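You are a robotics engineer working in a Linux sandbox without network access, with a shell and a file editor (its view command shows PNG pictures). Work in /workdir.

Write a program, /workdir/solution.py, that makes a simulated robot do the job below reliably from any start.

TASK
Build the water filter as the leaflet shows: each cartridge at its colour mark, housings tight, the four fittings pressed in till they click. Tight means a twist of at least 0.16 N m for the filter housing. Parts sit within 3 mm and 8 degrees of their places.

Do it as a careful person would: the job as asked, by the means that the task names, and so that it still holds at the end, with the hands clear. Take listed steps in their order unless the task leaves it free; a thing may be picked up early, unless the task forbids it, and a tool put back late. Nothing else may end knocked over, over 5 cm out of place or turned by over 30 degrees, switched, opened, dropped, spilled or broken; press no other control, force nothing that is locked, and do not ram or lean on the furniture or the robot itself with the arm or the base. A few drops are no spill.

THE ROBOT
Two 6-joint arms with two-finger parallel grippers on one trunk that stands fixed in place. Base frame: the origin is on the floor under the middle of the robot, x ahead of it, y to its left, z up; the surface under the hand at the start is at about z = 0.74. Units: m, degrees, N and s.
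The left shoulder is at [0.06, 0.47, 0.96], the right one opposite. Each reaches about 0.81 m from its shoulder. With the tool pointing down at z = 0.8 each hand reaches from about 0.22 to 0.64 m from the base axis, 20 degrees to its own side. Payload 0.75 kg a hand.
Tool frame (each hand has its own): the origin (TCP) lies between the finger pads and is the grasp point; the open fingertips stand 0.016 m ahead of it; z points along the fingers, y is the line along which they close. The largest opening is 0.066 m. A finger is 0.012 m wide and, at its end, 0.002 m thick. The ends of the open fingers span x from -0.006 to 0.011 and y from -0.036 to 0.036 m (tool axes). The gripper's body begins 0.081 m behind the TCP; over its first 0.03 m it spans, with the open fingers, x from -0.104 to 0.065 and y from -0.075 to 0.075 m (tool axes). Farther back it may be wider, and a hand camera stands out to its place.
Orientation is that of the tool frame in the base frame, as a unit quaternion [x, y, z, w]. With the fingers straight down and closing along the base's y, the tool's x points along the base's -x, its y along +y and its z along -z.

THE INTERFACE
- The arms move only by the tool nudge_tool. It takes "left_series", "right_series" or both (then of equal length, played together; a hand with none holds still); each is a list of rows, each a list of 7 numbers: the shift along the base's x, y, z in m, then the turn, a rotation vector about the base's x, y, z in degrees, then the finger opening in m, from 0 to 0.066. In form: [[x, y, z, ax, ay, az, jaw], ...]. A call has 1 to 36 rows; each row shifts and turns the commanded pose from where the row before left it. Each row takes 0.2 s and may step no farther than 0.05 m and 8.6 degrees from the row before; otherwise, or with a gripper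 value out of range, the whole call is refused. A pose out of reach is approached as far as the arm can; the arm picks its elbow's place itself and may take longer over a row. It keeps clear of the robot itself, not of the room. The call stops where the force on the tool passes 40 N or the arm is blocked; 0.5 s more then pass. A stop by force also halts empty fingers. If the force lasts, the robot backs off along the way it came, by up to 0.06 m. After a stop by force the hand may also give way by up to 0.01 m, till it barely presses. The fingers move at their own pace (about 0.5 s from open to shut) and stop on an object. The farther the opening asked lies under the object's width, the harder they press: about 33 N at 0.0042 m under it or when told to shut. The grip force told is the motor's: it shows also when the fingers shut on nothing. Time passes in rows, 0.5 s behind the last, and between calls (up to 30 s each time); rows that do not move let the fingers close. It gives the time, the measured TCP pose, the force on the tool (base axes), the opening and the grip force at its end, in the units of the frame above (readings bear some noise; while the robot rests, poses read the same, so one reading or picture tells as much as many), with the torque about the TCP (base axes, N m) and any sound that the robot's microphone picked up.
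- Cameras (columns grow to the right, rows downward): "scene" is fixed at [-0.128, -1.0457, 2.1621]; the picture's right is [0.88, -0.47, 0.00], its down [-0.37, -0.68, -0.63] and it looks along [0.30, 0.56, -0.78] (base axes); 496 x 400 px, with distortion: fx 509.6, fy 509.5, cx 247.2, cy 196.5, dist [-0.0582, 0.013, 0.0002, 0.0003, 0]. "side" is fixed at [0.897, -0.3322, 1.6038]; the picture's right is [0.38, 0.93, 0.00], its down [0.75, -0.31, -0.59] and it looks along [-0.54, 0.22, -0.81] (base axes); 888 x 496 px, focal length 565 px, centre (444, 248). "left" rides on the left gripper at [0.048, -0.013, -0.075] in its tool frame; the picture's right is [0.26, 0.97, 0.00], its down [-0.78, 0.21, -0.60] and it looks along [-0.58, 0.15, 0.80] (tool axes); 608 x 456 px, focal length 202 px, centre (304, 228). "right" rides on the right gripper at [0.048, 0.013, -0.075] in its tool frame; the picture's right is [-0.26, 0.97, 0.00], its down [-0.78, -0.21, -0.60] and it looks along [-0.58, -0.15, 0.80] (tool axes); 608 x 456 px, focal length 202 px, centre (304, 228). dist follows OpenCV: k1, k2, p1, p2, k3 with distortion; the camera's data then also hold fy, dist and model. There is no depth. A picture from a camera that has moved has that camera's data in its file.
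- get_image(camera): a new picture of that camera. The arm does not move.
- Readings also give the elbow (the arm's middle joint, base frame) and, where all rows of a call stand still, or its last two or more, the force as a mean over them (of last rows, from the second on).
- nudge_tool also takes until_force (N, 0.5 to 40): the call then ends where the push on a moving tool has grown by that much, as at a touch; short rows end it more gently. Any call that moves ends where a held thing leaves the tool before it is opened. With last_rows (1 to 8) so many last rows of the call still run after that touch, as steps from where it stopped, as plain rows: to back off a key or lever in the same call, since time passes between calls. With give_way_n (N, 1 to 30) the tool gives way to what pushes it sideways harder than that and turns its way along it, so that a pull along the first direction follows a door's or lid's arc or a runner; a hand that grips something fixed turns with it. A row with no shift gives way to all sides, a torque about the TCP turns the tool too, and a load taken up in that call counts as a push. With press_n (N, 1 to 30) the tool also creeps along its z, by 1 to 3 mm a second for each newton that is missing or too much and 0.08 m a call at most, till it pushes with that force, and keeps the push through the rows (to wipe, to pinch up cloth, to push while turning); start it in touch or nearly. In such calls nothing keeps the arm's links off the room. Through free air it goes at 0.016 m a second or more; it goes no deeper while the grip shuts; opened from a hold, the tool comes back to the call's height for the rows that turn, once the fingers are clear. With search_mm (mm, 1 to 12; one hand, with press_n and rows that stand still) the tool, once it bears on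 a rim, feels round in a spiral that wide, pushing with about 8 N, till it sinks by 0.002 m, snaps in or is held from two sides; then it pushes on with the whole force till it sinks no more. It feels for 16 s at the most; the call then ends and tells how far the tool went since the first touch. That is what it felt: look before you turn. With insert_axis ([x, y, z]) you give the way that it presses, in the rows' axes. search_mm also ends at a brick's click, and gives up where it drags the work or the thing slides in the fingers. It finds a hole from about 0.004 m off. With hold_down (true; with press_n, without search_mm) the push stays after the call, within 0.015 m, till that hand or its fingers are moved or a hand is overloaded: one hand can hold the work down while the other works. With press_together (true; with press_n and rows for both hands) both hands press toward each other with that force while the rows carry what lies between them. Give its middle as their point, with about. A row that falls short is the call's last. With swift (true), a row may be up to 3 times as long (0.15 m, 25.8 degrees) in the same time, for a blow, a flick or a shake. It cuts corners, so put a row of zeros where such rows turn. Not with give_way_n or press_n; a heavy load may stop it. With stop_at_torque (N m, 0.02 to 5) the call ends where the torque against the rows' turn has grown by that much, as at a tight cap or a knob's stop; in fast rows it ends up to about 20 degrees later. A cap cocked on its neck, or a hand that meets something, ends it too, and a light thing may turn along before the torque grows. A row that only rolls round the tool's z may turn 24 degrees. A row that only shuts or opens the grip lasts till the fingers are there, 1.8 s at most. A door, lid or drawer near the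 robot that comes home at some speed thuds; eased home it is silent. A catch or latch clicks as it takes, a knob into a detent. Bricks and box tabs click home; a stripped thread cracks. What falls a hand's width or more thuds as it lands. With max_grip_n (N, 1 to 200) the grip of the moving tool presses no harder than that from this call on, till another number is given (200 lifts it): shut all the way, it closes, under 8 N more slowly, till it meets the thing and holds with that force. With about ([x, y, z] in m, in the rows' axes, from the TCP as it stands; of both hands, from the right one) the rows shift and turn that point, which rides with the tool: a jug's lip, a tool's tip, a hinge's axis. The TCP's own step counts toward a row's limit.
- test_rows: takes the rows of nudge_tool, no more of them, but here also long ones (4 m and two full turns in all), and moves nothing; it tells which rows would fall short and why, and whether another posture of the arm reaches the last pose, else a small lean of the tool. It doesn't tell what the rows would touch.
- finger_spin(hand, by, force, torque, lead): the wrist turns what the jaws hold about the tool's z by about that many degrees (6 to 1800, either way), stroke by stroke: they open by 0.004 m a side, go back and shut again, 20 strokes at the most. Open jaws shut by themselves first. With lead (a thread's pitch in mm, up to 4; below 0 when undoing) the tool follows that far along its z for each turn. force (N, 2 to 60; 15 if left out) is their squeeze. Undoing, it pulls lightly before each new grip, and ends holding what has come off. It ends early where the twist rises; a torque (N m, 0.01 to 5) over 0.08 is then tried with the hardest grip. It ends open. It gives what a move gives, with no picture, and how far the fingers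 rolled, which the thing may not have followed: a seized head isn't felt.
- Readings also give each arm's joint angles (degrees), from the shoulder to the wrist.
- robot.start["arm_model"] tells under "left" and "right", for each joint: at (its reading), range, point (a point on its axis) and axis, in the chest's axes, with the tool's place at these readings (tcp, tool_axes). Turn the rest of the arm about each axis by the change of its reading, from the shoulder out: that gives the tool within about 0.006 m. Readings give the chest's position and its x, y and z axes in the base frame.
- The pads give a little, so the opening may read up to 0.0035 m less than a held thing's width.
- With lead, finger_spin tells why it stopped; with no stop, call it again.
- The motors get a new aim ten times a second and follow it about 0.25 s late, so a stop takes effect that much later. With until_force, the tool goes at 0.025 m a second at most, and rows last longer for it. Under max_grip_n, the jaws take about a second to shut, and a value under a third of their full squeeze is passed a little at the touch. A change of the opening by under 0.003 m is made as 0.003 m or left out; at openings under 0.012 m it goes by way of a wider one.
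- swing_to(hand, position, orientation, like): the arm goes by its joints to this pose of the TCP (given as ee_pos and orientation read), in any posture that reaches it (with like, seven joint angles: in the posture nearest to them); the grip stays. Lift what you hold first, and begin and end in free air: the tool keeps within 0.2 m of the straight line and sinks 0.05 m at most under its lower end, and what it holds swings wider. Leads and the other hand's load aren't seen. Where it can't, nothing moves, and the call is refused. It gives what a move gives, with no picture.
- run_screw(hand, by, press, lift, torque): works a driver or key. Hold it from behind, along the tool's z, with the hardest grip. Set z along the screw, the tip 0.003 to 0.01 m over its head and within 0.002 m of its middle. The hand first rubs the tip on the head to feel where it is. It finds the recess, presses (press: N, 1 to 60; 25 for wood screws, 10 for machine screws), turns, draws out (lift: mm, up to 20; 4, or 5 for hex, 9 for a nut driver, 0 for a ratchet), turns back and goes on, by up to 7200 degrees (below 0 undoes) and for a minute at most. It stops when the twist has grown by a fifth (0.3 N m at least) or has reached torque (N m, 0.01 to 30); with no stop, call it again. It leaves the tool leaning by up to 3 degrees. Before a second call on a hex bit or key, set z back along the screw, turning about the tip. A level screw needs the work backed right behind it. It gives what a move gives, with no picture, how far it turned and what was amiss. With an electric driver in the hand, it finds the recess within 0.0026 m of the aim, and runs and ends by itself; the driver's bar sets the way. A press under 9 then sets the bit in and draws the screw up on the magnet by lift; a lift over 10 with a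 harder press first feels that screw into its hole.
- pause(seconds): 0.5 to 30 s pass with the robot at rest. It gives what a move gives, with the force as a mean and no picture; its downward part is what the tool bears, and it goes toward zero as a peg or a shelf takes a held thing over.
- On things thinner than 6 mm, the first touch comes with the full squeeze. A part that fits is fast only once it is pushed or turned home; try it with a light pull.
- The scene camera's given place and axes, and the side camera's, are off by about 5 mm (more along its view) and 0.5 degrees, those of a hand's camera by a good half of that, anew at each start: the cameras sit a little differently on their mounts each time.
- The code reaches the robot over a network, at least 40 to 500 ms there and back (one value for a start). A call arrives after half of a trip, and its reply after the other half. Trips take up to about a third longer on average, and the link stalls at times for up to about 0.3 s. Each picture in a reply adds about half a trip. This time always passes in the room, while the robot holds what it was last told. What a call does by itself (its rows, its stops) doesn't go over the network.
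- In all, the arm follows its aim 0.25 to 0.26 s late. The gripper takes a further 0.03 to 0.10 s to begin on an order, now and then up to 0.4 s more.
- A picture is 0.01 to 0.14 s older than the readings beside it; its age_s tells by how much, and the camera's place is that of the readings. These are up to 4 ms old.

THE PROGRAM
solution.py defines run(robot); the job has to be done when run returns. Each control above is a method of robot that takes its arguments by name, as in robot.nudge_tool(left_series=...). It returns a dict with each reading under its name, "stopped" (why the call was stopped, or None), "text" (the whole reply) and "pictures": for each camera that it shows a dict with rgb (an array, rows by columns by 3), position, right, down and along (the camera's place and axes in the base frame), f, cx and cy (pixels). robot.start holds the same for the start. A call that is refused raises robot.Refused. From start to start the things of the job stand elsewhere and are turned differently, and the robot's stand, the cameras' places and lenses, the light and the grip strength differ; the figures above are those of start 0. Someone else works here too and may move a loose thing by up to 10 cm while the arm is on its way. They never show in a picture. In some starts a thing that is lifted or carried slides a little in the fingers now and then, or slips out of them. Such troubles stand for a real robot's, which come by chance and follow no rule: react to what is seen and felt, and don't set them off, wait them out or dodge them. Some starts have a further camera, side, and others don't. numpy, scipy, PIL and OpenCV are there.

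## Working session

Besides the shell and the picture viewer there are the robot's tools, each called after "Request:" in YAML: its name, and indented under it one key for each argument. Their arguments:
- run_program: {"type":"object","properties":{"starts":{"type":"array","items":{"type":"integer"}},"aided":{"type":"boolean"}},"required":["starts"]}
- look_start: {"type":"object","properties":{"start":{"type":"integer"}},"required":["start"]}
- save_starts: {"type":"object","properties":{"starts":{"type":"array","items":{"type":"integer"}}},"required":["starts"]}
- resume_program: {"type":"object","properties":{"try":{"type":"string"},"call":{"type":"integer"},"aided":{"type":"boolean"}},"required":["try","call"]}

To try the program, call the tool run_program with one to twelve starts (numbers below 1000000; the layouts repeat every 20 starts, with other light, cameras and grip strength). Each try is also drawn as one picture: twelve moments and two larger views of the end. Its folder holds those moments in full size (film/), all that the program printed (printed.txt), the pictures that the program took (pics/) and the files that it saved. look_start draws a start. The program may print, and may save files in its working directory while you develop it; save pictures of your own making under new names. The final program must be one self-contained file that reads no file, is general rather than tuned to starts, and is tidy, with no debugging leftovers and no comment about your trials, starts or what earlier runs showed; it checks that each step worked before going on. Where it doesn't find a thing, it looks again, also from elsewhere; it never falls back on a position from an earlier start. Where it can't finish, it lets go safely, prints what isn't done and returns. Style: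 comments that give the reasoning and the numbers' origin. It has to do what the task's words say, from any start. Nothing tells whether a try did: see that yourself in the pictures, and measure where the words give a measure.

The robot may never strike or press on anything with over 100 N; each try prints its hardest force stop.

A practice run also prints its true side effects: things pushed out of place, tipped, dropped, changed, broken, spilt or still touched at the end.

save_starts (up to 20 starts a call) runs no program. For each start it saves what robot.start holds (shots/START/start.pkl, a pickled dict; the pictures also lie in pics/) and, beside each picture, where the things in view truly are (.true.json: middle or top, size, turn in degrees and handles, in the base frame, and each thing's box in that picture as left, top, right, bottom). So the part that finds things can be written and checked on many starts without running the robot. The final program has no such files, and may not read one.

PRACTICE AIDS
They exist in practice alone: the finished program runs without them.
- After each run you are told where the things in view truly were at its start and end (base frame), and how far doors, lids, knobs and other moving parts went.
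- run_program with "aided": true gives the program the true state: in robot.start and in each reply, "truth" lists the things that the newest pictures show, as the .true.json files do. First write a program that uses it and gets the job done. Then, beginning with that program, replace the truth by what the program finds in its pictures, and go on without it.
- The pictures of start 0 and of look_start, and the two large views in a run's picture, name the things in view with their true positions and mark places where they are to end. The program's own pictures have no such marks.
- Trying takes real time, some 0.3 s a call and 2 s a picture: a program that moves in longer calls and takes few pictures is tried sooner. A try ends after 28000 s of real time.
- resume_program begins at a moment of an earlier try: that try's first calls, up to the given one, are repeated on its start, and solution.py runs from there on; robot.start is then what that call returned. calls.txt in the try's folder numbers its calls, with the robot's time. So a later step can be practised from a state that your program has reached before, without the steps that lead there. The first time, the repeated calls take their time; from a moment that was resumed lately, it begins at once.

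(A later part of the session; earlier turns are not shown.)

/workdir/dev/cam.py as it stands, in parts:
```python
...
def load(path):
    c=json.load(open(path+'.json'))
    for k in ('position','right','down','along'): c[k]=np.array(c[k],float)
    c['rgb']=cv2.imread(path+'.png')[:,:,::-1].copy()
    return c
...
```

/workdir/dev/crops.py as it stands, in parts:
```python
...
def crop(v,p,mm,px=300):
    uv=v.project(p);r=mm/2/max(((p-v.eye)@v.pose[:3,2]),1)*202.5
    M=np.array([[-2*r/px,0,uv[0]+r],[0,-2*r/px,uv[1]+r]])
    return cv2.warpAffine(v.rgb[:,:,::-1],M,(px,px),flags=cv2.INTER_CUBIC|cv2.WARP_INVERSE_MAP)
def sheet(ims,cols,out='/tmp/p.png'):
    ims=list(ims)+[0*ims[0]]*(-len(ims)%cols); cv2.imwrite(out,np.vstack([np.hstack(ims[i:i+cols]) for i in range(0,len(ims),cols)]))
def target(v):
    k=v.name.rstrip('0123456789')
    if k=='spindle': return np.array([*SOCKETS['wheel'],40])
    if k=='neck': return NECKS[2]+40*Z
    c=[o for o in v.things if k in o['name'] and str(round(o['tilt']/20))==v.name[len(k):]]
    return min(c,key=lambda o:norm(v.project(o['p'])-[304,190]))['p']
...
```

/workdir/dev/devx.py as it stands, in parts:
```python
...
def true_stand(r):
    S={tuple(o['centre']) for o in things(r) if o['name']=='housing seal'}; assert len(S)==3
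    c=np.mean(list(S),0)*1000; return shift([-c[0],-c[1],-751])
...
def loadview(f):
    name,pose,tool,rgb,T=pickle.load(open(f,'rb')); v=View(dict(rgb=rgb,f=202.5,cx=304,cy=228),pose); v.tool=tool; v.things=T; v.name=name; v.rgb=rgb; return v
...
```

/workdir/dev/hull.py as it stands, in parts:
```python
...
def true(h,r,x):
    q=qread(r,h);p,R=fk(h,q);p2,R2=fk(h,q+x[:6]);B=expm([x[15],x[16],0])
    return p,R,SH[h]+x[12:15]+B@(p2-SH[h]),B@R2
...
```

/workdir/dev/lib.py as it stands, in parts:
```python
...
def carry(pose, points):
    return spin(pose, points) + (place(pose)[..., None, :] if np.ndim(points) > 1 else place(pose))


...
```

```bash
cd /workdir; cat src/c_arm.py; cat dev/devx.py
```

```text
# ------------------------------------------------------------------ the arms
SIDES = {'left': 1, 'right': -1}
OPEN = 66.0
# The hand cameras in their tool frames, as the readings have them.
MOUNTS = {'left': axes((0.2569, 0.9664, -0.0005), (-0.7753, 0.2058, -0.597), (-0.5769, 0.1538, 0.8022), (48.5, -13.0, -74.0)),
          'right': axes((-0.256, 0.9667, -0.0005), (-0.7754, -0.2055, -0.5971), (-0.5773, -0.1525, 0.8022), (48.1, 12.8, -74.6))}
# What may be wrong in the readings, as standard deviations: six joint zeros, the camera's place and turn on
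# its mount, the shoulder's place (with the first guess of the board's) and its tilt.
ERRORS = np.r_[np.array([1.5, 1, 1, 3, 2.5, 3]) * DEG, [4] * 3, [0.3 * DEG] * 3, 7, 7, 5, [0.6 * DEG] * 2]
# What that model leaves unexplained in one picture's camera pose.
JITTER = np.diag(np.r_[[0.35] * 3, [0.07 * DEG] * 3] ** 2)
# At full stretch each joint hangs so far behind its aim, and friction holds it back so far whichever way it
# moves. The friction also ripples along the way, by about a sixth.
DROOP = np.array([0, -1.2, -0.75, 0, -0.15, 0]) * DEG
PLAY = np.array([0.25, 0.75, 0.5, 0.12, 0.17, 0.24]) * DEG
RIPPLE = PLAY / 6 + 0.02 * DEG
# Edges of a finger's outline in the tool frame, y counted from its inner face: two ends and the outward direction.
FINGER_EDGES = np.array([[(7.4, 0.06, 16.31), (1.0, -0.12, 15.91), (0, -0.3, 1)],
                         [(-2.6, 0.29, 12.75), (-15.48, 3.82, -23.72), (-1, -1, 0)],
                         [(9.06, 3.79, 12.51), (14.97, 16.24, -16.5), (1, 0.3, 0.3)]])


def finger_mask(view):
    """The dark grey shapes that come in from the bottom of a hand camera's picture."""
    soft = cv2.GaussianBlur(view.image, (0, 0), 1)
    dark = (soft.max(2) < 0.27) & (soft[..., 1] - soft[..., 0] < 0.04)
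    _, labels = cv2.connectedComponents(cv2.morphologyEx(dark.astype(np.uint8), cv2.MORPH_OPEN, np.ones((5, 5))))
    rooted = np.isin(labels, np.setdiff1d(labels[-40:], [0]))
    return cv2.dilate(rooted.astype(np.uint8), np.ones((7, 7))).astype(np.float32)


class Arm:
    """One arm: its calibration against the board, and motion that allows for the joints' friction."""

    def __init__(self, robot, name, stand):
        self.robot, self.name, self.stand = robot, name, stand
        point = np.array(robot.start['arm_model'][name]['point'][1])
        self.shoulder = shift(np.round(1000 * (point + robot.start['chest position'])))
        self.errors, self.spread = np.zeros(len(ERRORS)), np.diag(ERRORS ** 2)
        self.sights, self.finger_sights = [], []
        self.take(robot.start)
        # Each joint's aim leads it by three learnt terms: an offset, the play and the ripple here.
        self.lead, self.way = np.c_[np.zeros(6), PLAY, np.zeros(6)], np.zeros(6)
        self.lead_spread = np.array([np.diag(row) for row in np.c_[0.6 * PLAY, 0.3 * PLAY, RIPPLE] ** 2])
        self.aim, self.jaw = self.aim_for(self.q, 0), OPEN

    # -- where things truly are
    def base(self, errors=None):
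        errors = self.errors if errors is None else errors
        return self.stand @ self.shoulder @ shift(errors[12:15]) @ turn(np.r_[errors[15:17], 0])

    def tool(self, q=None):
        return self.base() @ forward((self.q if q is None else q) + self.errors[:6])

    def mount(self, errors=None):
        return moved(MOUNTS[self.name], (self.errors if errors is None else errors)[6:12])

    def camera(self, q, errors):
        return self.base(errors) @ forward(q + errors[:6]) @ self.mount(errors)

    def joints(self, tool):
        return wrap(inverse(invert(self.base()) @ tool) - self.errors[:6])

    def camera_slope(self, q):
        pose = self.camera(q, self.errors)
        nudges = np.diag(ERRORS * 1e-3)
        return pose, np.array([difference(self.camera(q, self.errors + d), pose) / d.sum() for d in nudges]).T

    def look(self):
        """A picture whose camera is placed by the fixed edges in it; it also refines the calibration."""
        picture = self.robot.get_image(camera=self.name)['pictures'][self.name]
        q = inverse(invert(self.shoulder) @ camera_pose(picture) @ invert(MOUNTS[self.name]))
        pose, slope = self.camera_slope(q)
        view = View(picture, pose)
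        view.blind = finger_mask(view)
        spread = slope @ self.spread @ slope.T + JITTER
        doubt = view.focal[0] * np.sqrt(np.trace(spread[3:, 3:]) + np.trace(spread[:3, :3]) / 200 ** 2)    # pixels
        stages = [(40, (5, 3, 2), 6000), (12, (3, 2, 1.5), 500), (5, (1.5, 1), 0)]
        information, share = register(view, spread, stages[0 if doubt > 6 else 1 if doubt > 2 else 2:])
        view.share = share
        if share > 0.3:
            # Neighbouring edge points share their errors, so they count for half.
            weight = np.linalg.inv(np.linalg.inv(information / 2 + 1e-9 * np.eye(6)) + JITTER)
            self.sights.append((q, view.pose, weight, slope))
            self.calibrate()
        else:
            view.pose = pose
        view.tool = view.pose @ invert(self.mount())
        return view

    def sight_fingers(self, view):
        """Finds the camera's place on its mount from the outline of the empty fingers."""
        share = np.linspace(0, 1, 9)[:, None]
        points, along, outward = (np.vstack(column) for column in zip(*[
            ((a + (b - a) * share + self.width / 2 * Y) * flip, (b - a + 0 * share) * flip, (out + 0 * share) * flip)
            for a, b, out in FINGER_EDGES for flip in ((1, 1, 1), (1, -1, 1))]))
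        kept, view.pose = view.pose, self.mount()
        spread = self.spread[6:12, 6:12] + JITTER
        for span, widths, tries in ((30, (4, 2), 3000), (6, (2, 1), 0), (4, (1,), 0)):
            pixels, normal, gain = view.across(points, along, outward)
            steps, colours = profiles(view.image, pixels, normal, span)
            grey = np.sqrt(colours.mean(2))
            dark = np.roll(grey, 5, axis=1) < 0.55
            found, weight = peaks(steps, dark * 2 * gaussian_filter1d(grey, 1.5, axis=1, order=1) / 0.03)
            jacobian = -np.c_[gain, np.cross(points - view.eye, gain)]
            _, x, information, matched = align(found, weight, jacobian, difference(self.mount(), view.pose),
                                               spread, widths, tries)
            view.pose = moved(view.pose, x)
        if matched.mean() > 0.5:
            self.finger_sights.append((difference(view.pose, MOUNTS[self.name]), information / 2))
            self.calibrate()
        view.pose = kept
        return matched.mean()

    def calibrate(self):
        """Fits the errors to all sights; one that disagrees with the rest loses its weight."""
        self.sights = self.sights[:12] + self.sights[12:][-40:]
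        q, poses, weights, slopes = (np.array(column) for column in zip(*self.sights))
        for step in range(4):
            information, pull = np.diag(ERRORS ** -2.0), -self.errors / ERRORS ** 2
            for mount, weight in self.finger_sights:
                information[6:12, 6:12] += weight
                pull[6:12] += weight @ (mount - self.errors[6:12])
            miss = difference(poses, self.camera(q, self.errors))
            trust = 1 / (1 + min(step, 1) * np.einsum('ni,nij,nj->n', miss, weights, miss) / 25)
            weighted = np.swapaxes(slopes, 1, 2) @ weights * trust[:, None, None]
            self.spread = np.linalg.inv(information + (weighted @ slopes).sum(0))
            self.errors = self.errors + self.spread @ (pull + np.einsum('nij,nj->i', weighted, miss))

    # -- motion
    def take(self, reply):
        """Keeps this arm's readings."""
        pose = shift(1000 * np.array(reply[self.name + '_ee_pos']))
        pose[:3, :3] = Rotation.from_quat(reply[self.name + '_orientation']).as_matrix()
        self.q = inverse(invert(self.shoulder) @ pose)
        self.width = 1000 * reply[self.name + '_grip_width']
        self.force = spin(self.stand, np.array(reply.get(self.name + '_mean force', reply[self.name + '_contact_force'])))
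        self.reply = reply

    @staticmethod
    def lead_terms(q, way):
        """The droop, and what the learnt terms are multiplied by. The shoulder's load grows with the stretch."""
        load = np.ones(np.shape(q))
        load[..., 1] = norm(place(links(q)[1])[..., :2]) / 590
        return DROOP * load, np.stack([1 + 0 * load, way * (0.3 + 0.7 * load), np.abs(way) + 0 * load], -1)

    def aim_for(self, q, way):
        droop, terms = self.lead_terms(q, way)
        return q + droop + dot(terms, self.lead)

    def send(self, aims, **options):
        """Commands these joint aims, one a row. Gives why the robot stopped, or None."""
        poses = forward(np.vstack([self.aim, aims]))
        rows = []
        for step in difference(poses[1:], poses[:-1]):
            parts = int(max(norm(step[:3]) / 49, norm(step[3:]) / (8.5 * DEG))) + 1
            rows += [[*(step[:3] / 1000 / parts).tolist(), *(step[3:] / DEG / parts).tolist(), self.jaw / 1000]] * parts
        self.aim = aims[-1]
        for k in range(0, len(rows), 36):
            self.take(self.robot.nudge_tool(**{self.name + '_series': rows[k:k + 36]}, **options))
            if self.reply['stopped']:
                self.lose_aim()
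                return self.reply['stopped']
        return None

    def lose_aim(self):
        """After a stop the robot takes the measured pose for its aim."""
        self.aim, self.way = self.q, np.zeros(6)
        self.lead_spread[:, 0, 0] += (0.5 * PLAY) ** 2

    def follow(self, path, pace=1.0, rest=3, free=True, short=0.0, **options):
        """Runs through joint positions at so much of the top speed. Each aim leads its joint by the friction.

        A joint that turns back stops short by so many ripples, so that the next correction goes the same way.
        """
        path = np.vstack([self.q, path])
        poses = forward(path)
        steps = difference(poses[1:], poses[:-1])
        cost = np.max([norm(steps[:, :3]) / 42, norm(steps[:, 3:]) / (7.5 * DEG),
                       np.abs(np.diff(path, axis=0)).max(1) / (10 * DEG)], axis=0) / pace + 1e-6
        clock = np.r_[0, np.cumsum(cost)]
        count = int(np.ceil(clock[-1] + min(clock[-1], 1)))
        speed = np.minimum(np.minimum(np.arange(count) + 1, np.arange(count, 0, -1)), 2)       # ease in and out
        marks = np.r_[0, np.cumsum(speed)] / speed.sum() * clock[-1]
        path = np.stack([np.interp(marks, clock, joint) for joint in path.T], -1)
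        ways, reach = [np.zeros(6)], path[0]
        for q in path[1:]:
            going = np.abs(q - reach) > 0.012 * DEG
            ways.append(np.where(going, np.sign(q - reach), ways[-1]))
            reach = np.where(going, q, reach)
        ways[0] = ways[1]                                              # the first row only takes up the play
        travel = np.abs(np.diff(path, axis=0)).sum(0)
        kept = np.where(ways[-1] == self.way, np.exp(-travel / DEG), ways[-1] == 0)
        self.lead[:, 2] *= kept
        self.lead_spread[:, 2] *= kept[:, None]
        self.lead_spread[:, :, 2] *= kept[:, None]
        self.lead_spread[:, 2, 2] += RIPPLE ** 2 * (1 - kept ** 2)
        self.lead_spread[:, 0, 0] += PLAY ** 2 * (0.001 + 0.1 * travel.max())
        aims = self.aim_for(path, np.array(ways))
        aims -= short * RIPPLE * ways[-1] * (ways[-1] != self.way)
        self.way = np.where(ways[-1] == 0, self.way, ways[-1])
        stopped = self.send(np.vstack([aims] + [aims[-1]] * rest), **options)
        if free and rest >= 2 and not stopped:
            self.learn_lead(ways[-1], np.abs(self.q - path[0]) > 0.03 * DEG)
        return stopped

    def learn_lead(self, way, went):
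        """A Kalman step for each joint that has moved, or that stuck although it should have."""
        surprise, terms = self.aim - self.aim_for(self.q, way), self.lead_terms(self.q, way)[1]
        for j in np.nonzero((way != 0) & (went | (surprise * way > 0)))[0]:
            pull = self.lead_spread[j] @ terms[j]
            gain = pull / (terms[j] @ pull + (0.01 * DEG) ** 2)
            self.lead[j] += gain * surprise[j]
            self.lead_spread[j] += np.diag([0, (0.015 * PLAY[j]) ** 2, 0]) - np.outer(gain, pull)
        self.lead[:, 1] = np.clip(self.lead[:, 1], 0.2 * PLAY, 2.5 * PLAY)

    def line(self, tool, pace=0.3, **options):
        """Moves the tool straight to a pose."""
        step = difference(tool, self.tool())
        count = int(max(norm(step[:3]) / 5, norm(step[3:]) / (3 * DEG))) + 1
        return self.follow(self.joints(between(self.tool(), tool, count)), pace, **options)

    def settle(self, tool, within=0.4):
        """Corrects a small miss."""
        for _ in range(4):
            miss = difference(tool, self.tool())
            if norm(miss[:3]) < within and norm(miss[3:]) < within * DEG:
                break
            self.line(tool, rest=2, short=0.7)

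    def grip(self, jaw, **options):
        self.jaw = float(np.clip(jaw, 0, OPEN))
        return self.send(np.array([self.aim]), **options)
"""Practice helpers."""
import re,sys,pickle,time,json,glob
sys.path.insert(0,'/workdir/dev')
import lib
from lib import *
np.set_printoptions(precision=2,suppress=True,linewidth=220)
class Rec:
    def __init__(s,robot,n=0):
        s._r=robot; s.start=robot.start; s.Refused=robot.Refused; s.f=open('rec.pkl','wb'); s.n=n; s.truth={}; s.t=0; s._d('start',{},robot.start)
    def _d(s,n,kw,r):
        r2=dict(r); r2['pictures']={k:{a:b for a,b in v.items() if a!='rgb'} for k,v in r.get('pictures',{}).items()}
        s.t=r.get('time',s.t); s.last=r
        pickle.dump((n,kw,r2,s.n),s.f); s.f.flush()
    def __getattr__(s,n):
        if n.startswith('_'): raise AttributeError(n)
        def call(**kw):
            r=getattr(s._r,n)(**kw); s.n+=1; s._d(n,kw,r); return r
        return call
    def __reduce__(s): return (int,(s.n,))
LOG=None
def log(*a):
    global LOG
    if LOG is None: LOG=open('log.txt','w')
    print(*a,file=LOG,flush=True)
def things(r):
    t=r['truth']; return t['things'] if isinstance(t,dict) else t
def true_stand(r):
    S={tuple(o['centre']) for o in things(r) if o['name']=='housing seal'}; assert len(S)==3
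    c=np.mean(list(S),0)*1000; return shift([-c[0],-c[1],-751])
def ori(az,tilt,roll=0,p=(0,0,0)):
    return shift(p)@turn(Z,az*DEG)@turn(Y,(180-tilt)*DEG)@turn(Z,roll*DEG)
def jmove(a,T,**kw):
    q=a.joints(T); assert np.isfinite(q).all(),'reach'
    return a.follow(np.linspace(a.q,q,30)[1:],**kw)
def heading(a,p): d=np.array(p)-place(a.base()); return np.arctan2(d[1],d[0])/DEG
def st(a,T=None):
    r=a.reply;h=a.name;s='#%d t%.0f %s '%(a.robot.n,r['time'],h[0])
    if T is not None: d=difference(a.tool(),T); s+='err %s %s '%(d[:3].round(1),(d[3:]/DEG).round(1))
    else: s+='at %s '%place(a.tool()).round(1)
    s+='lag%s F%s Tz%.2f w%.1f g%.0f'%(((a.aim-a.aim_for(a.q,0))/DEG).round(1),a.force.round(0),r[h+'_wrist_torque'][2],a.width,r[h+'_finger_force'])
    s=re.sub(r' +',' ',s).replace('[ ','[').replace(' ]',']').replace('. ',' ').replace('.]',']')
    known=('stops so far','time','stopped','text','truth','pictures','chest')
    ex={k:v for k,v in r.items() if not k.startswith(('left_','right_')+known) and 'joints allow' not in k}
    return s+(' STOP '+r['stopped'] if r['stopped'] else '')+(' '+str(ex) if ex else '')
def save(R,name,obj): pickle.dump((R.n,obj),open('ck_%s.pkl'%name,'wb')); log('CHECKPOINT',name,R.n)
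def tr(R,stand,*names):
    return [(o['name'],carry(stand,np.array(o['centre'])*1000).round(1).tolist(),o['tilt'],o['yaw']) for o in things(R.last) if any(n in o['name'] for n in names)]
def boot(robot):
    R=Rec(robot); stand=true_stand(robot.start); A={h:Arm(R,h,stand) for h in SIDES}
    for h,a in A.items(): v=a.look(); a.sight_fingers(v)
    for a in A.values(): park(a)
    for h,a in A.items():
        s=SIDES[h]
        for p,az,tilt,roll in (((20,150*s,230),0,5,0),((60,90*s,170),20,30,0),((40,120*s,200),-20,15,70*s),((100,60*s,170),-25,45,0)):
            T=ori(heading(a,p)+az*s,tilt,roll,p)
            if slack(a.joints(T))<0: log('skip',p); continue
            jmove(a,T); log(st(a,T)); v=a.look(); f=a.sight_fingers(v); log('   share %.2f fing %.2f'%(v.share,f))
        park(a)
    return R,stand,A
def park(a):
    q=np.array([0,-30,115,0,80,0])*DEG; a.follow(np.linspace(a.q,q,30)[1:])
def keep(R,v,name,stand):
    pickle.dump((name,v.pose,v.tool,(v.image*255+.5).astype(np.uint8),[dict(o,p=carry(stand,np.array(o['centre'])*1000)) for o in things(R.last)] if 'truth' in R.last else []),open('v_%03d_%s.pkl'%(R.n,name),'wb'))
def loadview(f):
    name,pose,tool,rgb,T=pickle.load(open(f,'rb')); v=View(dict(rgb=rgb,f=202.5,cx=304,cy=228),pose); v.tool=tool; v.things=T; v.name=name; v.rgb=rgb; return v
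def find(R,stand,name,near,src=None):
    c=[(carry(stand,np.array(o['centre'])*1000),o) for o in things(src or R.last) if name in o['name']]
    return min(c,key=lambda t:norm(t[0][:2]-np.array(near)[:2])) if c else (None,None)
def tell(R,stand,name,near):
    p,o=find(R,stand,name,near); return 'unseen' if p is None else '%s tilt %s yaw %s'%(p,o['tilt'],o['yaw'])
def hop(a,T,z=200):
    """up, across, down"""
    c=a.tool(); 
    if c[2,3]<z-5: a.line(shift((z-c[2,3])*Z)@c,pace=.8,rest=0)
    assert slack(a.joints(T))>-.1,(a.joints(T)/DEG)
    jmove(a,shift(max(0,z-T[2,3])*Z)@T); a.line(T,pace=.7)
def pick(a,T,jaw=66,force=200,z=200):
    a.jaw=jaw; hop(a,shift(35*Z)@T,z); a.settle(shift(35*Z)@T,1); a.line(T); a.settle(T,.7); log('at grasp',st(a,T))
    a.grip(0,max_grip_n=force); log('shut',st(a,T))
def down(R,stand,a,T,depth,step,name,fmax=25):
    for d in np.arange(step,depth+.01,step):
        G=shift(-d*Z)@T; q=a.joints(G); way=np.sign(q-a.joints(shift(Z)@G))*(abs(q-a.joints(shift(Z)@G))>.01*DEG)
        s=a.send(np.array([a.aim_for(q,way)]*3)); a.way=way
        log(' d%.0f'%d,st(a,G),tell(R,stand,name,place(G)))
        if s or a.force[2]>fmax: break
def resume(robot,f):
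    n,A=pickle.load(open('/workdir/runs/'+f,'rb')); R=Rec(robot,n)
    for a in A.values(): a.robot=R; stand=a.stand
    return R,stand,A
```

View /workdir/start0/pics/000_side.png

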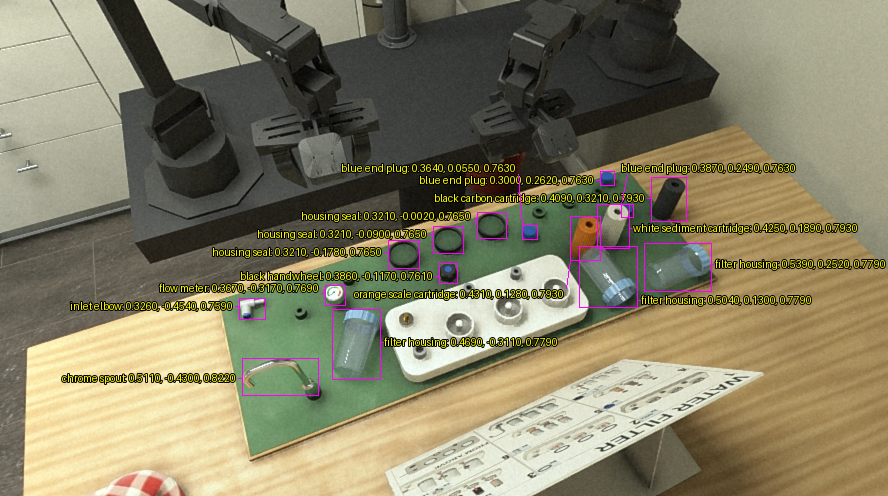

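```bash
cd /workdir; cat dev/crops.py dev/show.py dev/sheet.py dev/zoom.py dev/build.py dev/last; ls runs/009_start0 | head -80 | tr '\n' ' '; ls shots/0 shots/0/pics; cat solution.py | head -60
```

```text
import sys;sys.path.insert(0,'/workdir/dev')
from devx import *
def crop(v,p,mm,px=300):
    uv=v.project(p);r=mm/2/max(((p-v.eye)@v.pose[:3,2]),1)*202.5
    M=np.array([[-2*r/px,0,uv[0]+r],[0,-2*r/px,uv[1]+r]])
    return cv2.warpAffine(v.rgb[:,:,::-1],M,(px,px),flags=cv2.INTER_CUBIC|cv2.WARP_INVERSE_MAP)
def sheet(ims,cols,out='/tmp/p.png'):
    ims=list(ims)+[0*ims[0]]*(-len(ims)%cols); cv2.imwrite(out,np.vstack([np.hstack(ims[i:i+cols]) for i in range(0,len(ims),cols)]))
def target(v):
    k=v.name.rstrip('0123456789')
    if k=='spindle': return np.array([*SOCKETS['wheel'],40])
    if k=='neck': return NECKS[2]+40*Z
    c=[o for o in v.things if k in o['name'] and str(round(o['tilt']/20))==v.name[len(k):]]
    return min(c,key=lambda o:norm(v.project(o['p'])-[304,190]))['p']
if __name__=='__main__':
    ims=[]
    for f in sys.argv[4:]:
        v=loadview(f);im=crop(v,target(v),float(sys.argv[1]),int(sys.argv[3]));cv2.putText(im,f.split('_start')[1][:-4],(3,12),0,.4,(0,255,255));ims.append(im)
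    sheet(ims,int(sys.argv[2]))
import sys;sys.path.insert(0,'/workdir/dev')
from crops import *
ims=[]
for f in sys.argv[4:]:
    v=loadview(f);im=crop(v,carry(v.tool,np.array([0,0,10.])),float(sys.argv[1]),int(sys.argv[3]));cv2.putText(im,f.split('/')[-1][2:-4],(3,12),0,.4,(0,255,255));ims.append(im)
sheet(ims,int(sys.argv[2]))
import sys
from PIL import Image, ImageDraw
# usage: sheet.py out cols scale files...
out,cols,sc=sys.argv[1],int(sys.argv[2]),float(sys.argv[3]); fs=sys.argv[4:]
ims=[Image.open(f).convert('RGB') for f in fs]
w,h=int(ims[0].width*sc),int(ims[0].height*sc)
W=Image.new('RGB',(w*cols,h*((len(ims)+cols-1)//cols)))
for i,(im,f) in enumerate(zip(ims,fs)):
    im=im.resize((w,h),Image.LANCZOS); ImageDraw.Draw(im).text((3,3),f.split('/')[-1],fill=(255,255,0))
    W.paste(im,((i%cols)*w,(i//cols)*h))
W.save(out)
import sys,cv2,numpy as np
# usage: zoom.py out cols  file x0 y0 x1 y1 scale  ...
out,cols=sys.argv[1],int(sys.argv[2]);a=sys.argv[3:];T=[]
for i in range(0,len(a),6):
    f=a[i];x0,y0,x1,y1=map(int,a[i+1:i+5]);s=float(a[i+5])
    im=cv2.resize(cv2.imread(f)[y0:y1,x0:x1],None,fx=s,fy=s,interpolation=cv2.INTER_CUBIC)
    g=50 if s<4 else 20
    for x in range((x0//g+1)*g,x1,g): X=int((x-x0+.5)*s); cv2.line(im,(X,0),(X,8),(0,255,255)); cv2.putText(im,str(x),(X-10,20),0,0.35,(0,255,255))
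    for y in range((y0//g+1)*g,y1,g): Y=int((y-y0+.5)*s); cv2.line(im,(0,Y),(8,Y),(0,255,255)); cv2.putText(im,str(y),(10,Y+4),0,0.35,(0,255,255))
    T.append(im)
H=max(t.shape[0] for t in T);W=max(t.shape[1] for t in T)
O=np.zeros((H*((len(T)+cols-1)//cols),W*cols,3),np.uint8)
for i,t in enumerate(T): O[(i//cols)*H:(i//cols)*H+t.shape[0],(i%cols)*W:(i%cols)*W+t.shape[1]]=t
cv2.imwrite(out,O)
import glob,sys
src=''.join(open(f).read().rstrip('\n')+'\n\n\n' for f in sorted(glob.glob('/workdir/src/[a-z]_*.py'))).rstrip('\n')+'\n'
open(sys.argv[1] if len(sys.argv)>1 else '/workdir/dev/lib.py','w').write(src)
ls -d /workdir/runs/* | tail -1
calls.txt ck_cal.pkl film film.png log.txt pics printed.txt rec.pkl solution.py v_045_seal0.pkl v_049_seal0.pkl v_053_seal0.pkl v_057_cartridge0.pkl v_061_cartridge0.pkl v_065_cartridge0.pkl v_069_plug0.pkl v_073_plug0.pkl v_077_plug0.pkl v_081_housing5.pkl v_085_housing5.pkl v_089_housing5.pkl v_094_spout0.pkl v_098_spout0.pkl v_102_spout0.pkl v_106_handwheel0.pkl v_110_handwheel0.pkl v_114_handwheel0.pkl v_118_elbow4.pkl v_122_elbow4.pkl v_126_elbow4.pkl v_130_meter0.pkl v_134_meter0.pkl v_138_meter0.pkl v_142_spindle0.pkl v_146_spindle0.pkl v_150_spindle0.pkl v_154_neck0.pkl v_158_neck0.pkl v_162_neck0.pkl shots/0:
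pics
start.pkl

shots/0/pics:
000_left.json
000_left.png
000_left.true.json
000_right.json
000_right.png
000_right.true.json
000_scene.json
000_scene.png
000_scene.true.json
000_side.json
000_side.png
000_side.true.json
import sys; sys.path.insert(0,'/workdir/dev')
from devx import *
def run(robot):
    R,stand,A=resume(robot,'010_start7/ck_cal.pkl'); a=A['left']
    for k,z in ((0,28),(1,24)):
        T=ori(heading(a,SEALS[k]),5,0,SEALS[k]+z*Z+[-3,3,0]*np.array(0)); hop(a,shift(20*Z)@T,150); a.line(T); a.settle(T,.7); log('at grasp',st(a,T))
        keep(R,a.look(),'seal0',stand)
        for w in (59,56,53,50,47,44) if k==0 else (58,55,52):
            a.grip(w,max_grip_n=200); a.send(np.array([a.aim]*2)); log(w,st(a,T),a.reply['left_finger_force'],tell(R,stand,'seal',place(T)))
            if w<54: keep(R,a.look(),'seal0',stand)
        for i in range(3):
            a.line(shift(4*Z)@a.tool(),pace=.1); log(st(a),a.reply['left_finger_force'],tell(R,stand,'seal',place(T)))
        keep(R,a.look(),'seal0',stand)
        a.line(T); a.grip(66); a.line(shift(40*Z)@T)
```

```bash
cd /workdir; ls runs/009_start2 runs/009_start16 | grep v_ | tr '\n' ' '; python3 dev/crops.py 130 3 420 runs/009_start0/v_08{1,5,9}_housing5.pkl $(ls runs/009_start2/v_*housing*.pkl | head -6)
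```

```text
v_045_seal0.pkl v_049_seal0.pkl v_053_seal0.pkl v_057_cartridge0.pkl v_061_cartridge0.pkl v_065_cartridge0.pkl v_069_plug0.pkl v_073_plug0.pkl v_077_plug0.pkl v_081_plug3.pkl v_085_plug3.pkl v_089_plug3.pkl v_093_housing0.pkl v_097_housing0.pkl v_101_housing0.pkl v_105_housing5.pkl v_109_housing5.pkl v_113_housing5.pkl v_118_spout0.pkl v_122_spout0.pkl v_126_spout0.pkl v_130_handwheel0.pkl v_134_handwheel0.pkl v_138_handwheel0.pkl v_142_elbow4.pkl v_146_elbow4.pkl v_150_elbow4.pkl v_154_meter9.pkl v_158_meter9.pkl v_162_meter9.pkl v_166_spindle0.pkl v_170_spindle0.pkl v_174_spindle0.pkl v_178_neck0.pkl v_182_neck0.pkl v_186_neck0.pkl v_045_seal0.pkl v_049_seal0.pkl v_053_seal0.pkl v_057_cartridge0.pkl v_061_cartridge0.pkl v_065_cartridge0.pkl v_069_plug0.pkl v_073_plug0.pkl v_077_plug0.pkl v_081_cartridge4.pkl v_085_cartridge4.pkl v_089_cartridge4.pkl v_093_plug9.pkl v_097_plug9.pkl v_101_plug9.pkl v_105_plug3.pkl v_109_plug3.pkl v_113_plug3.pkl v_117_housing0.pkl v_121_housing0.pkl v_125_housing0.pkl v_130_housing5.pkl v_134_housing5.pkl v_138_housing5.pkl v_142_spout0.pkl v_146_spout0.pkl v_150_spout0.pkl v_154_handwheel0.pkl v_158_handwheel0.pkl v_162_handwheel0.pkl v_166_elbow4.pkl v_170_elbow4.pkl v_174_elbow4.pkl v_178_meter0.pkl v_182_meter0.pkl v_186_meter0.pkl v_190_spindle0.pkl v_194_spindle0.pkl v_198_spindle0.pkl v_202_neck0.pkl v_206_neck0.pkl v_210_neck0.pkl 
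```

View /tmp/p.png

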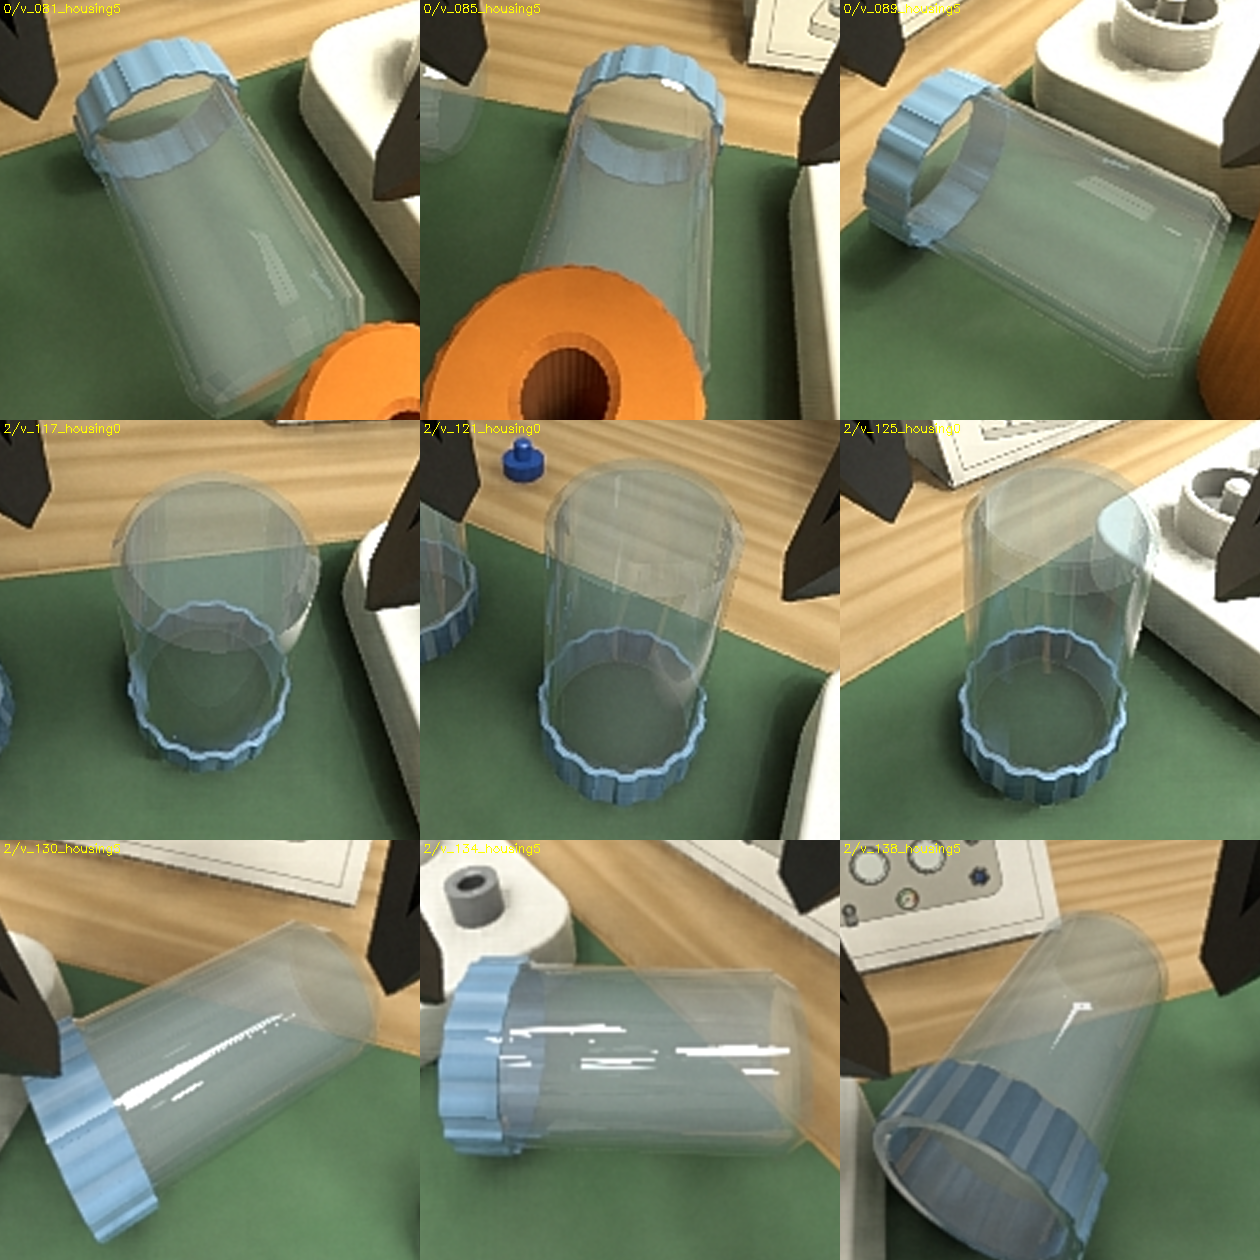

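```bash
cd /workdir; python3 dev/crops.py 60 6 240 runs/009_start0/v_*plug*.pkl runs/009_start2/v_*plug9.pkl runs/009_start2/v_*plug3.pkl runs/009_start0/v_*handwheel*.pkl runs/009_start0/v_*meter*.pkl runs/009_start16/v_*meter*.pkl runs/009_start{0,2,16}/v_*elbow*.pkl runs/009_start2/v_*spindle*.pkl
```

```text
(no output)
```

View /tmp/p.png

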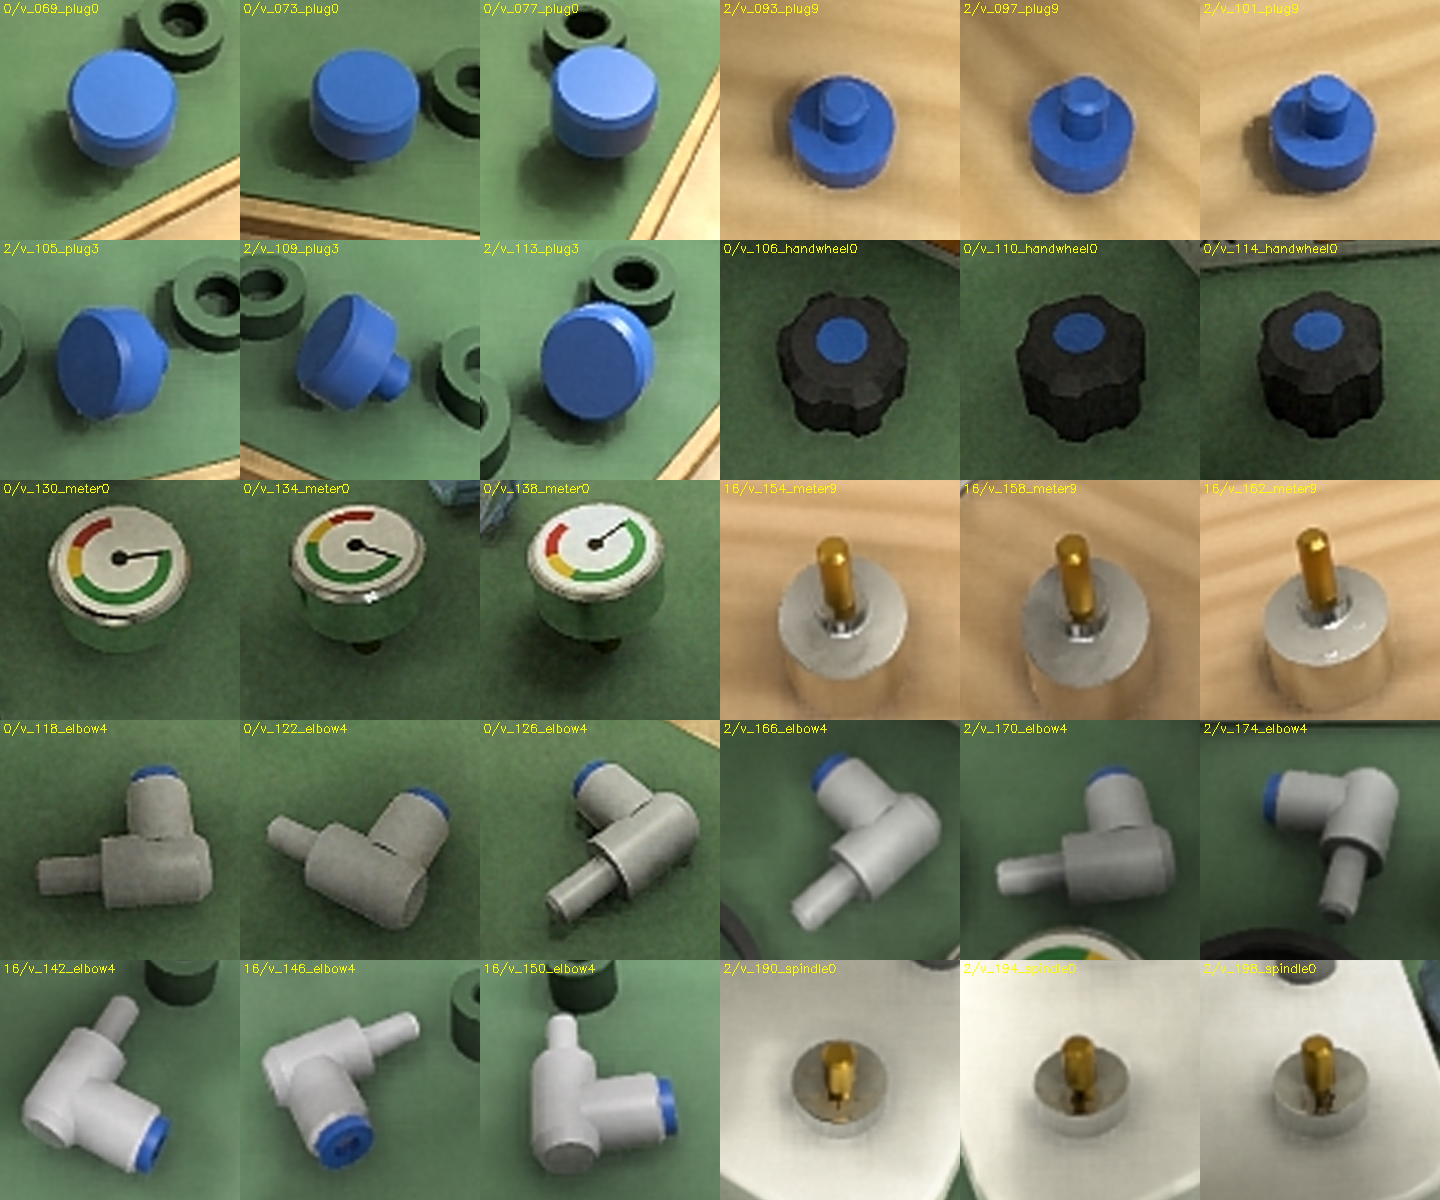

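```bash
cd /workdir; python3 - <<'E'
import sys;sys.path.insert(0,'dev')
from crops import *
seen={}
for s in range(20):
    r=pickle.load(open(f'shots/{s}/start.pkl','rb'))
    T=[o for c in ('scene','side','left','right') for f in glob.glob(f'shots/{s}/pics/000_{c}.true.json') for o in (lambda j:j['things'] if isinstance(j,dict) else j)(json.load(open(f)))]
    st_=true_stand({'truth':T})
    for o in T:
        if o['name'] not in seen: seen[o['name']]=o; print(o)
    o=[o for o in T if 'spout' in o['name']][0]; print(s,carry(st_,np.array(o['centre'])*1000),o['yaw'],o['tilt'],end=' | ')
ims=[]
for f in sorted(glob.glob('runs/009_start0/v_*spout*'))+sorted(glob.glob('runs/009_start2/v_*spout*')):
    v=loadview(f); ims.append(crop(v,target(v)+[0,10,-5],190,400))
for f in sorted(glob.glob('runs/009_start2/v_*cartridge4*')):
    v=loadview(f); ims.append(crop(v,target(v),120,400))
sheet(ims,3)
E
```

```text
{'name': 'housing seal', 'centre': [0.321, -0.002, 0.765], 'size': [0.056, 0.056, 0.008], 'yaw': -90.0, 'tilt': 0, 'foot_top_z': [0.761, 0.769], 'box': [210, 189, 224, 202]}
{'name': 'white sediment cartridge', 'centre': [0.425, 0.189, 0.793], 'size': [0.038, 0.038, 0.084], 'yaw': 14.0, 'tilt': 0, 'foot_top_z': [0.751, 0.835], 'box': [216, 136, 225, 157]}
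{'name': 'blue end plug', 'centre': [0.3, 0.262, 0.763], 'size': [0.026, 0.026, 0.024], 'yaw': -130.0, 'tilt': 0, 'foot_top_z': [0.751, 0.775], 'box': [180, 146, 186, 153]}
{'name': 'black carbon cartridge', 'centre': [0.409, 0.321, 0.793], 'size': [0.038, 0.038, 0.084], 'yaw': 151.0, 'tilt': 0, 'foot_top_z': [0.751, 0.835], 'box': [197, 115, 208, 137]}
{'name': 'orange scale cartridge', 'centre': [0.431, 0.128, 0.793], 'size': [0.038, 0.038, 0.084], 'yaw': -18.0, 'tilt': 0, 'foot_top_z': [0.751, 0.835], 'box': [224, 151, 235, 167]}
{'name': 'filter housing', 'centre': [0.504, 0.13, 0.779], 'size': [0.056, 0.056, 0.098], 'yaw': -89.0, 'tilt': 91, 'foot_top_z': [0.739, 0.818], 'box': [235, 140, 260, 159]}
{'name': 'chrome spout', 'centre': [0.511, -0.43, 0.822], 'size': [0.079, 0.018, 0.146], 'yaw': -90.0, 'tilt': 4, 'foot_top_z': [0.746, 0.898], 'box': [322, 240, 345, 262]}
{'name': 'black handwheel', 'centre': [0.386, -0.117, 0.761], 'size': [0.03, 0.03, 0.02], 'yaw': -110.0, 'tilt': 0, 'foot_top_z': [0.751, 0.771], 'box': [246, 207, 255, 218]}
{'name': 'inlet elbow', 'centre': [0.326, -0.454, 0.759], 'size': [0.016, 0.033, 0.041], 'yaw': 94.0, 'tilt': 90, 'foot_top_z': [0.751, 0.767], 'box': [278, 293, 292, 306]}
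{'name': 'flow meter', 'centre': [0.367, -0.317, 0.769], 'size': [0.032, 0.032, 0.036], 'yaw': 68.0, 'tilt': 0, 'foot_top_z': [0.751, 0.787], 'box': [269, 251, 279, 261]}
0 [ 190. -340.   71.] -90.0 4 | 1 [ 190. -340.   71.] -90.0 4 | 2 [ 190. -340.   71.] -90.0 4 | 3 [ 190. -340.   71.] -90.0 4 | 4 [ 190. -340.   71.] -90.0 4 | 5 [ 190. -340.   71.] -90.0 4 | 6 [ 190. -340.   71.] -90.0 4 | 7 [ 190. -340.   71.] -90.0 4 | 8 [ 190. -340.   71.] -90.0 4 | 9 [ 190. -340.   71.] -90.0 4 | 10 [ 190. -340.   71.] -90.0 4 | 11 [ 190. -340.   71.] -90.0 4 | 12 [ 190. -340.   71.] -90.0 4 | 13 [ 190. -340.   71.] -90.0 4 | 14 [ 190. -340.   71.] -90.0 4 | 15 [ 190. -340.   71.] -90.0 4 | 16 [ 190. -340.   71.] -90.0 4 | 17 [ 190. -340.   71.] -90.0 4 | 18 [ 190. -340.   71.] -90.0 4 | 19 [ 190. -340.   71.] -90.0 4 | 
```

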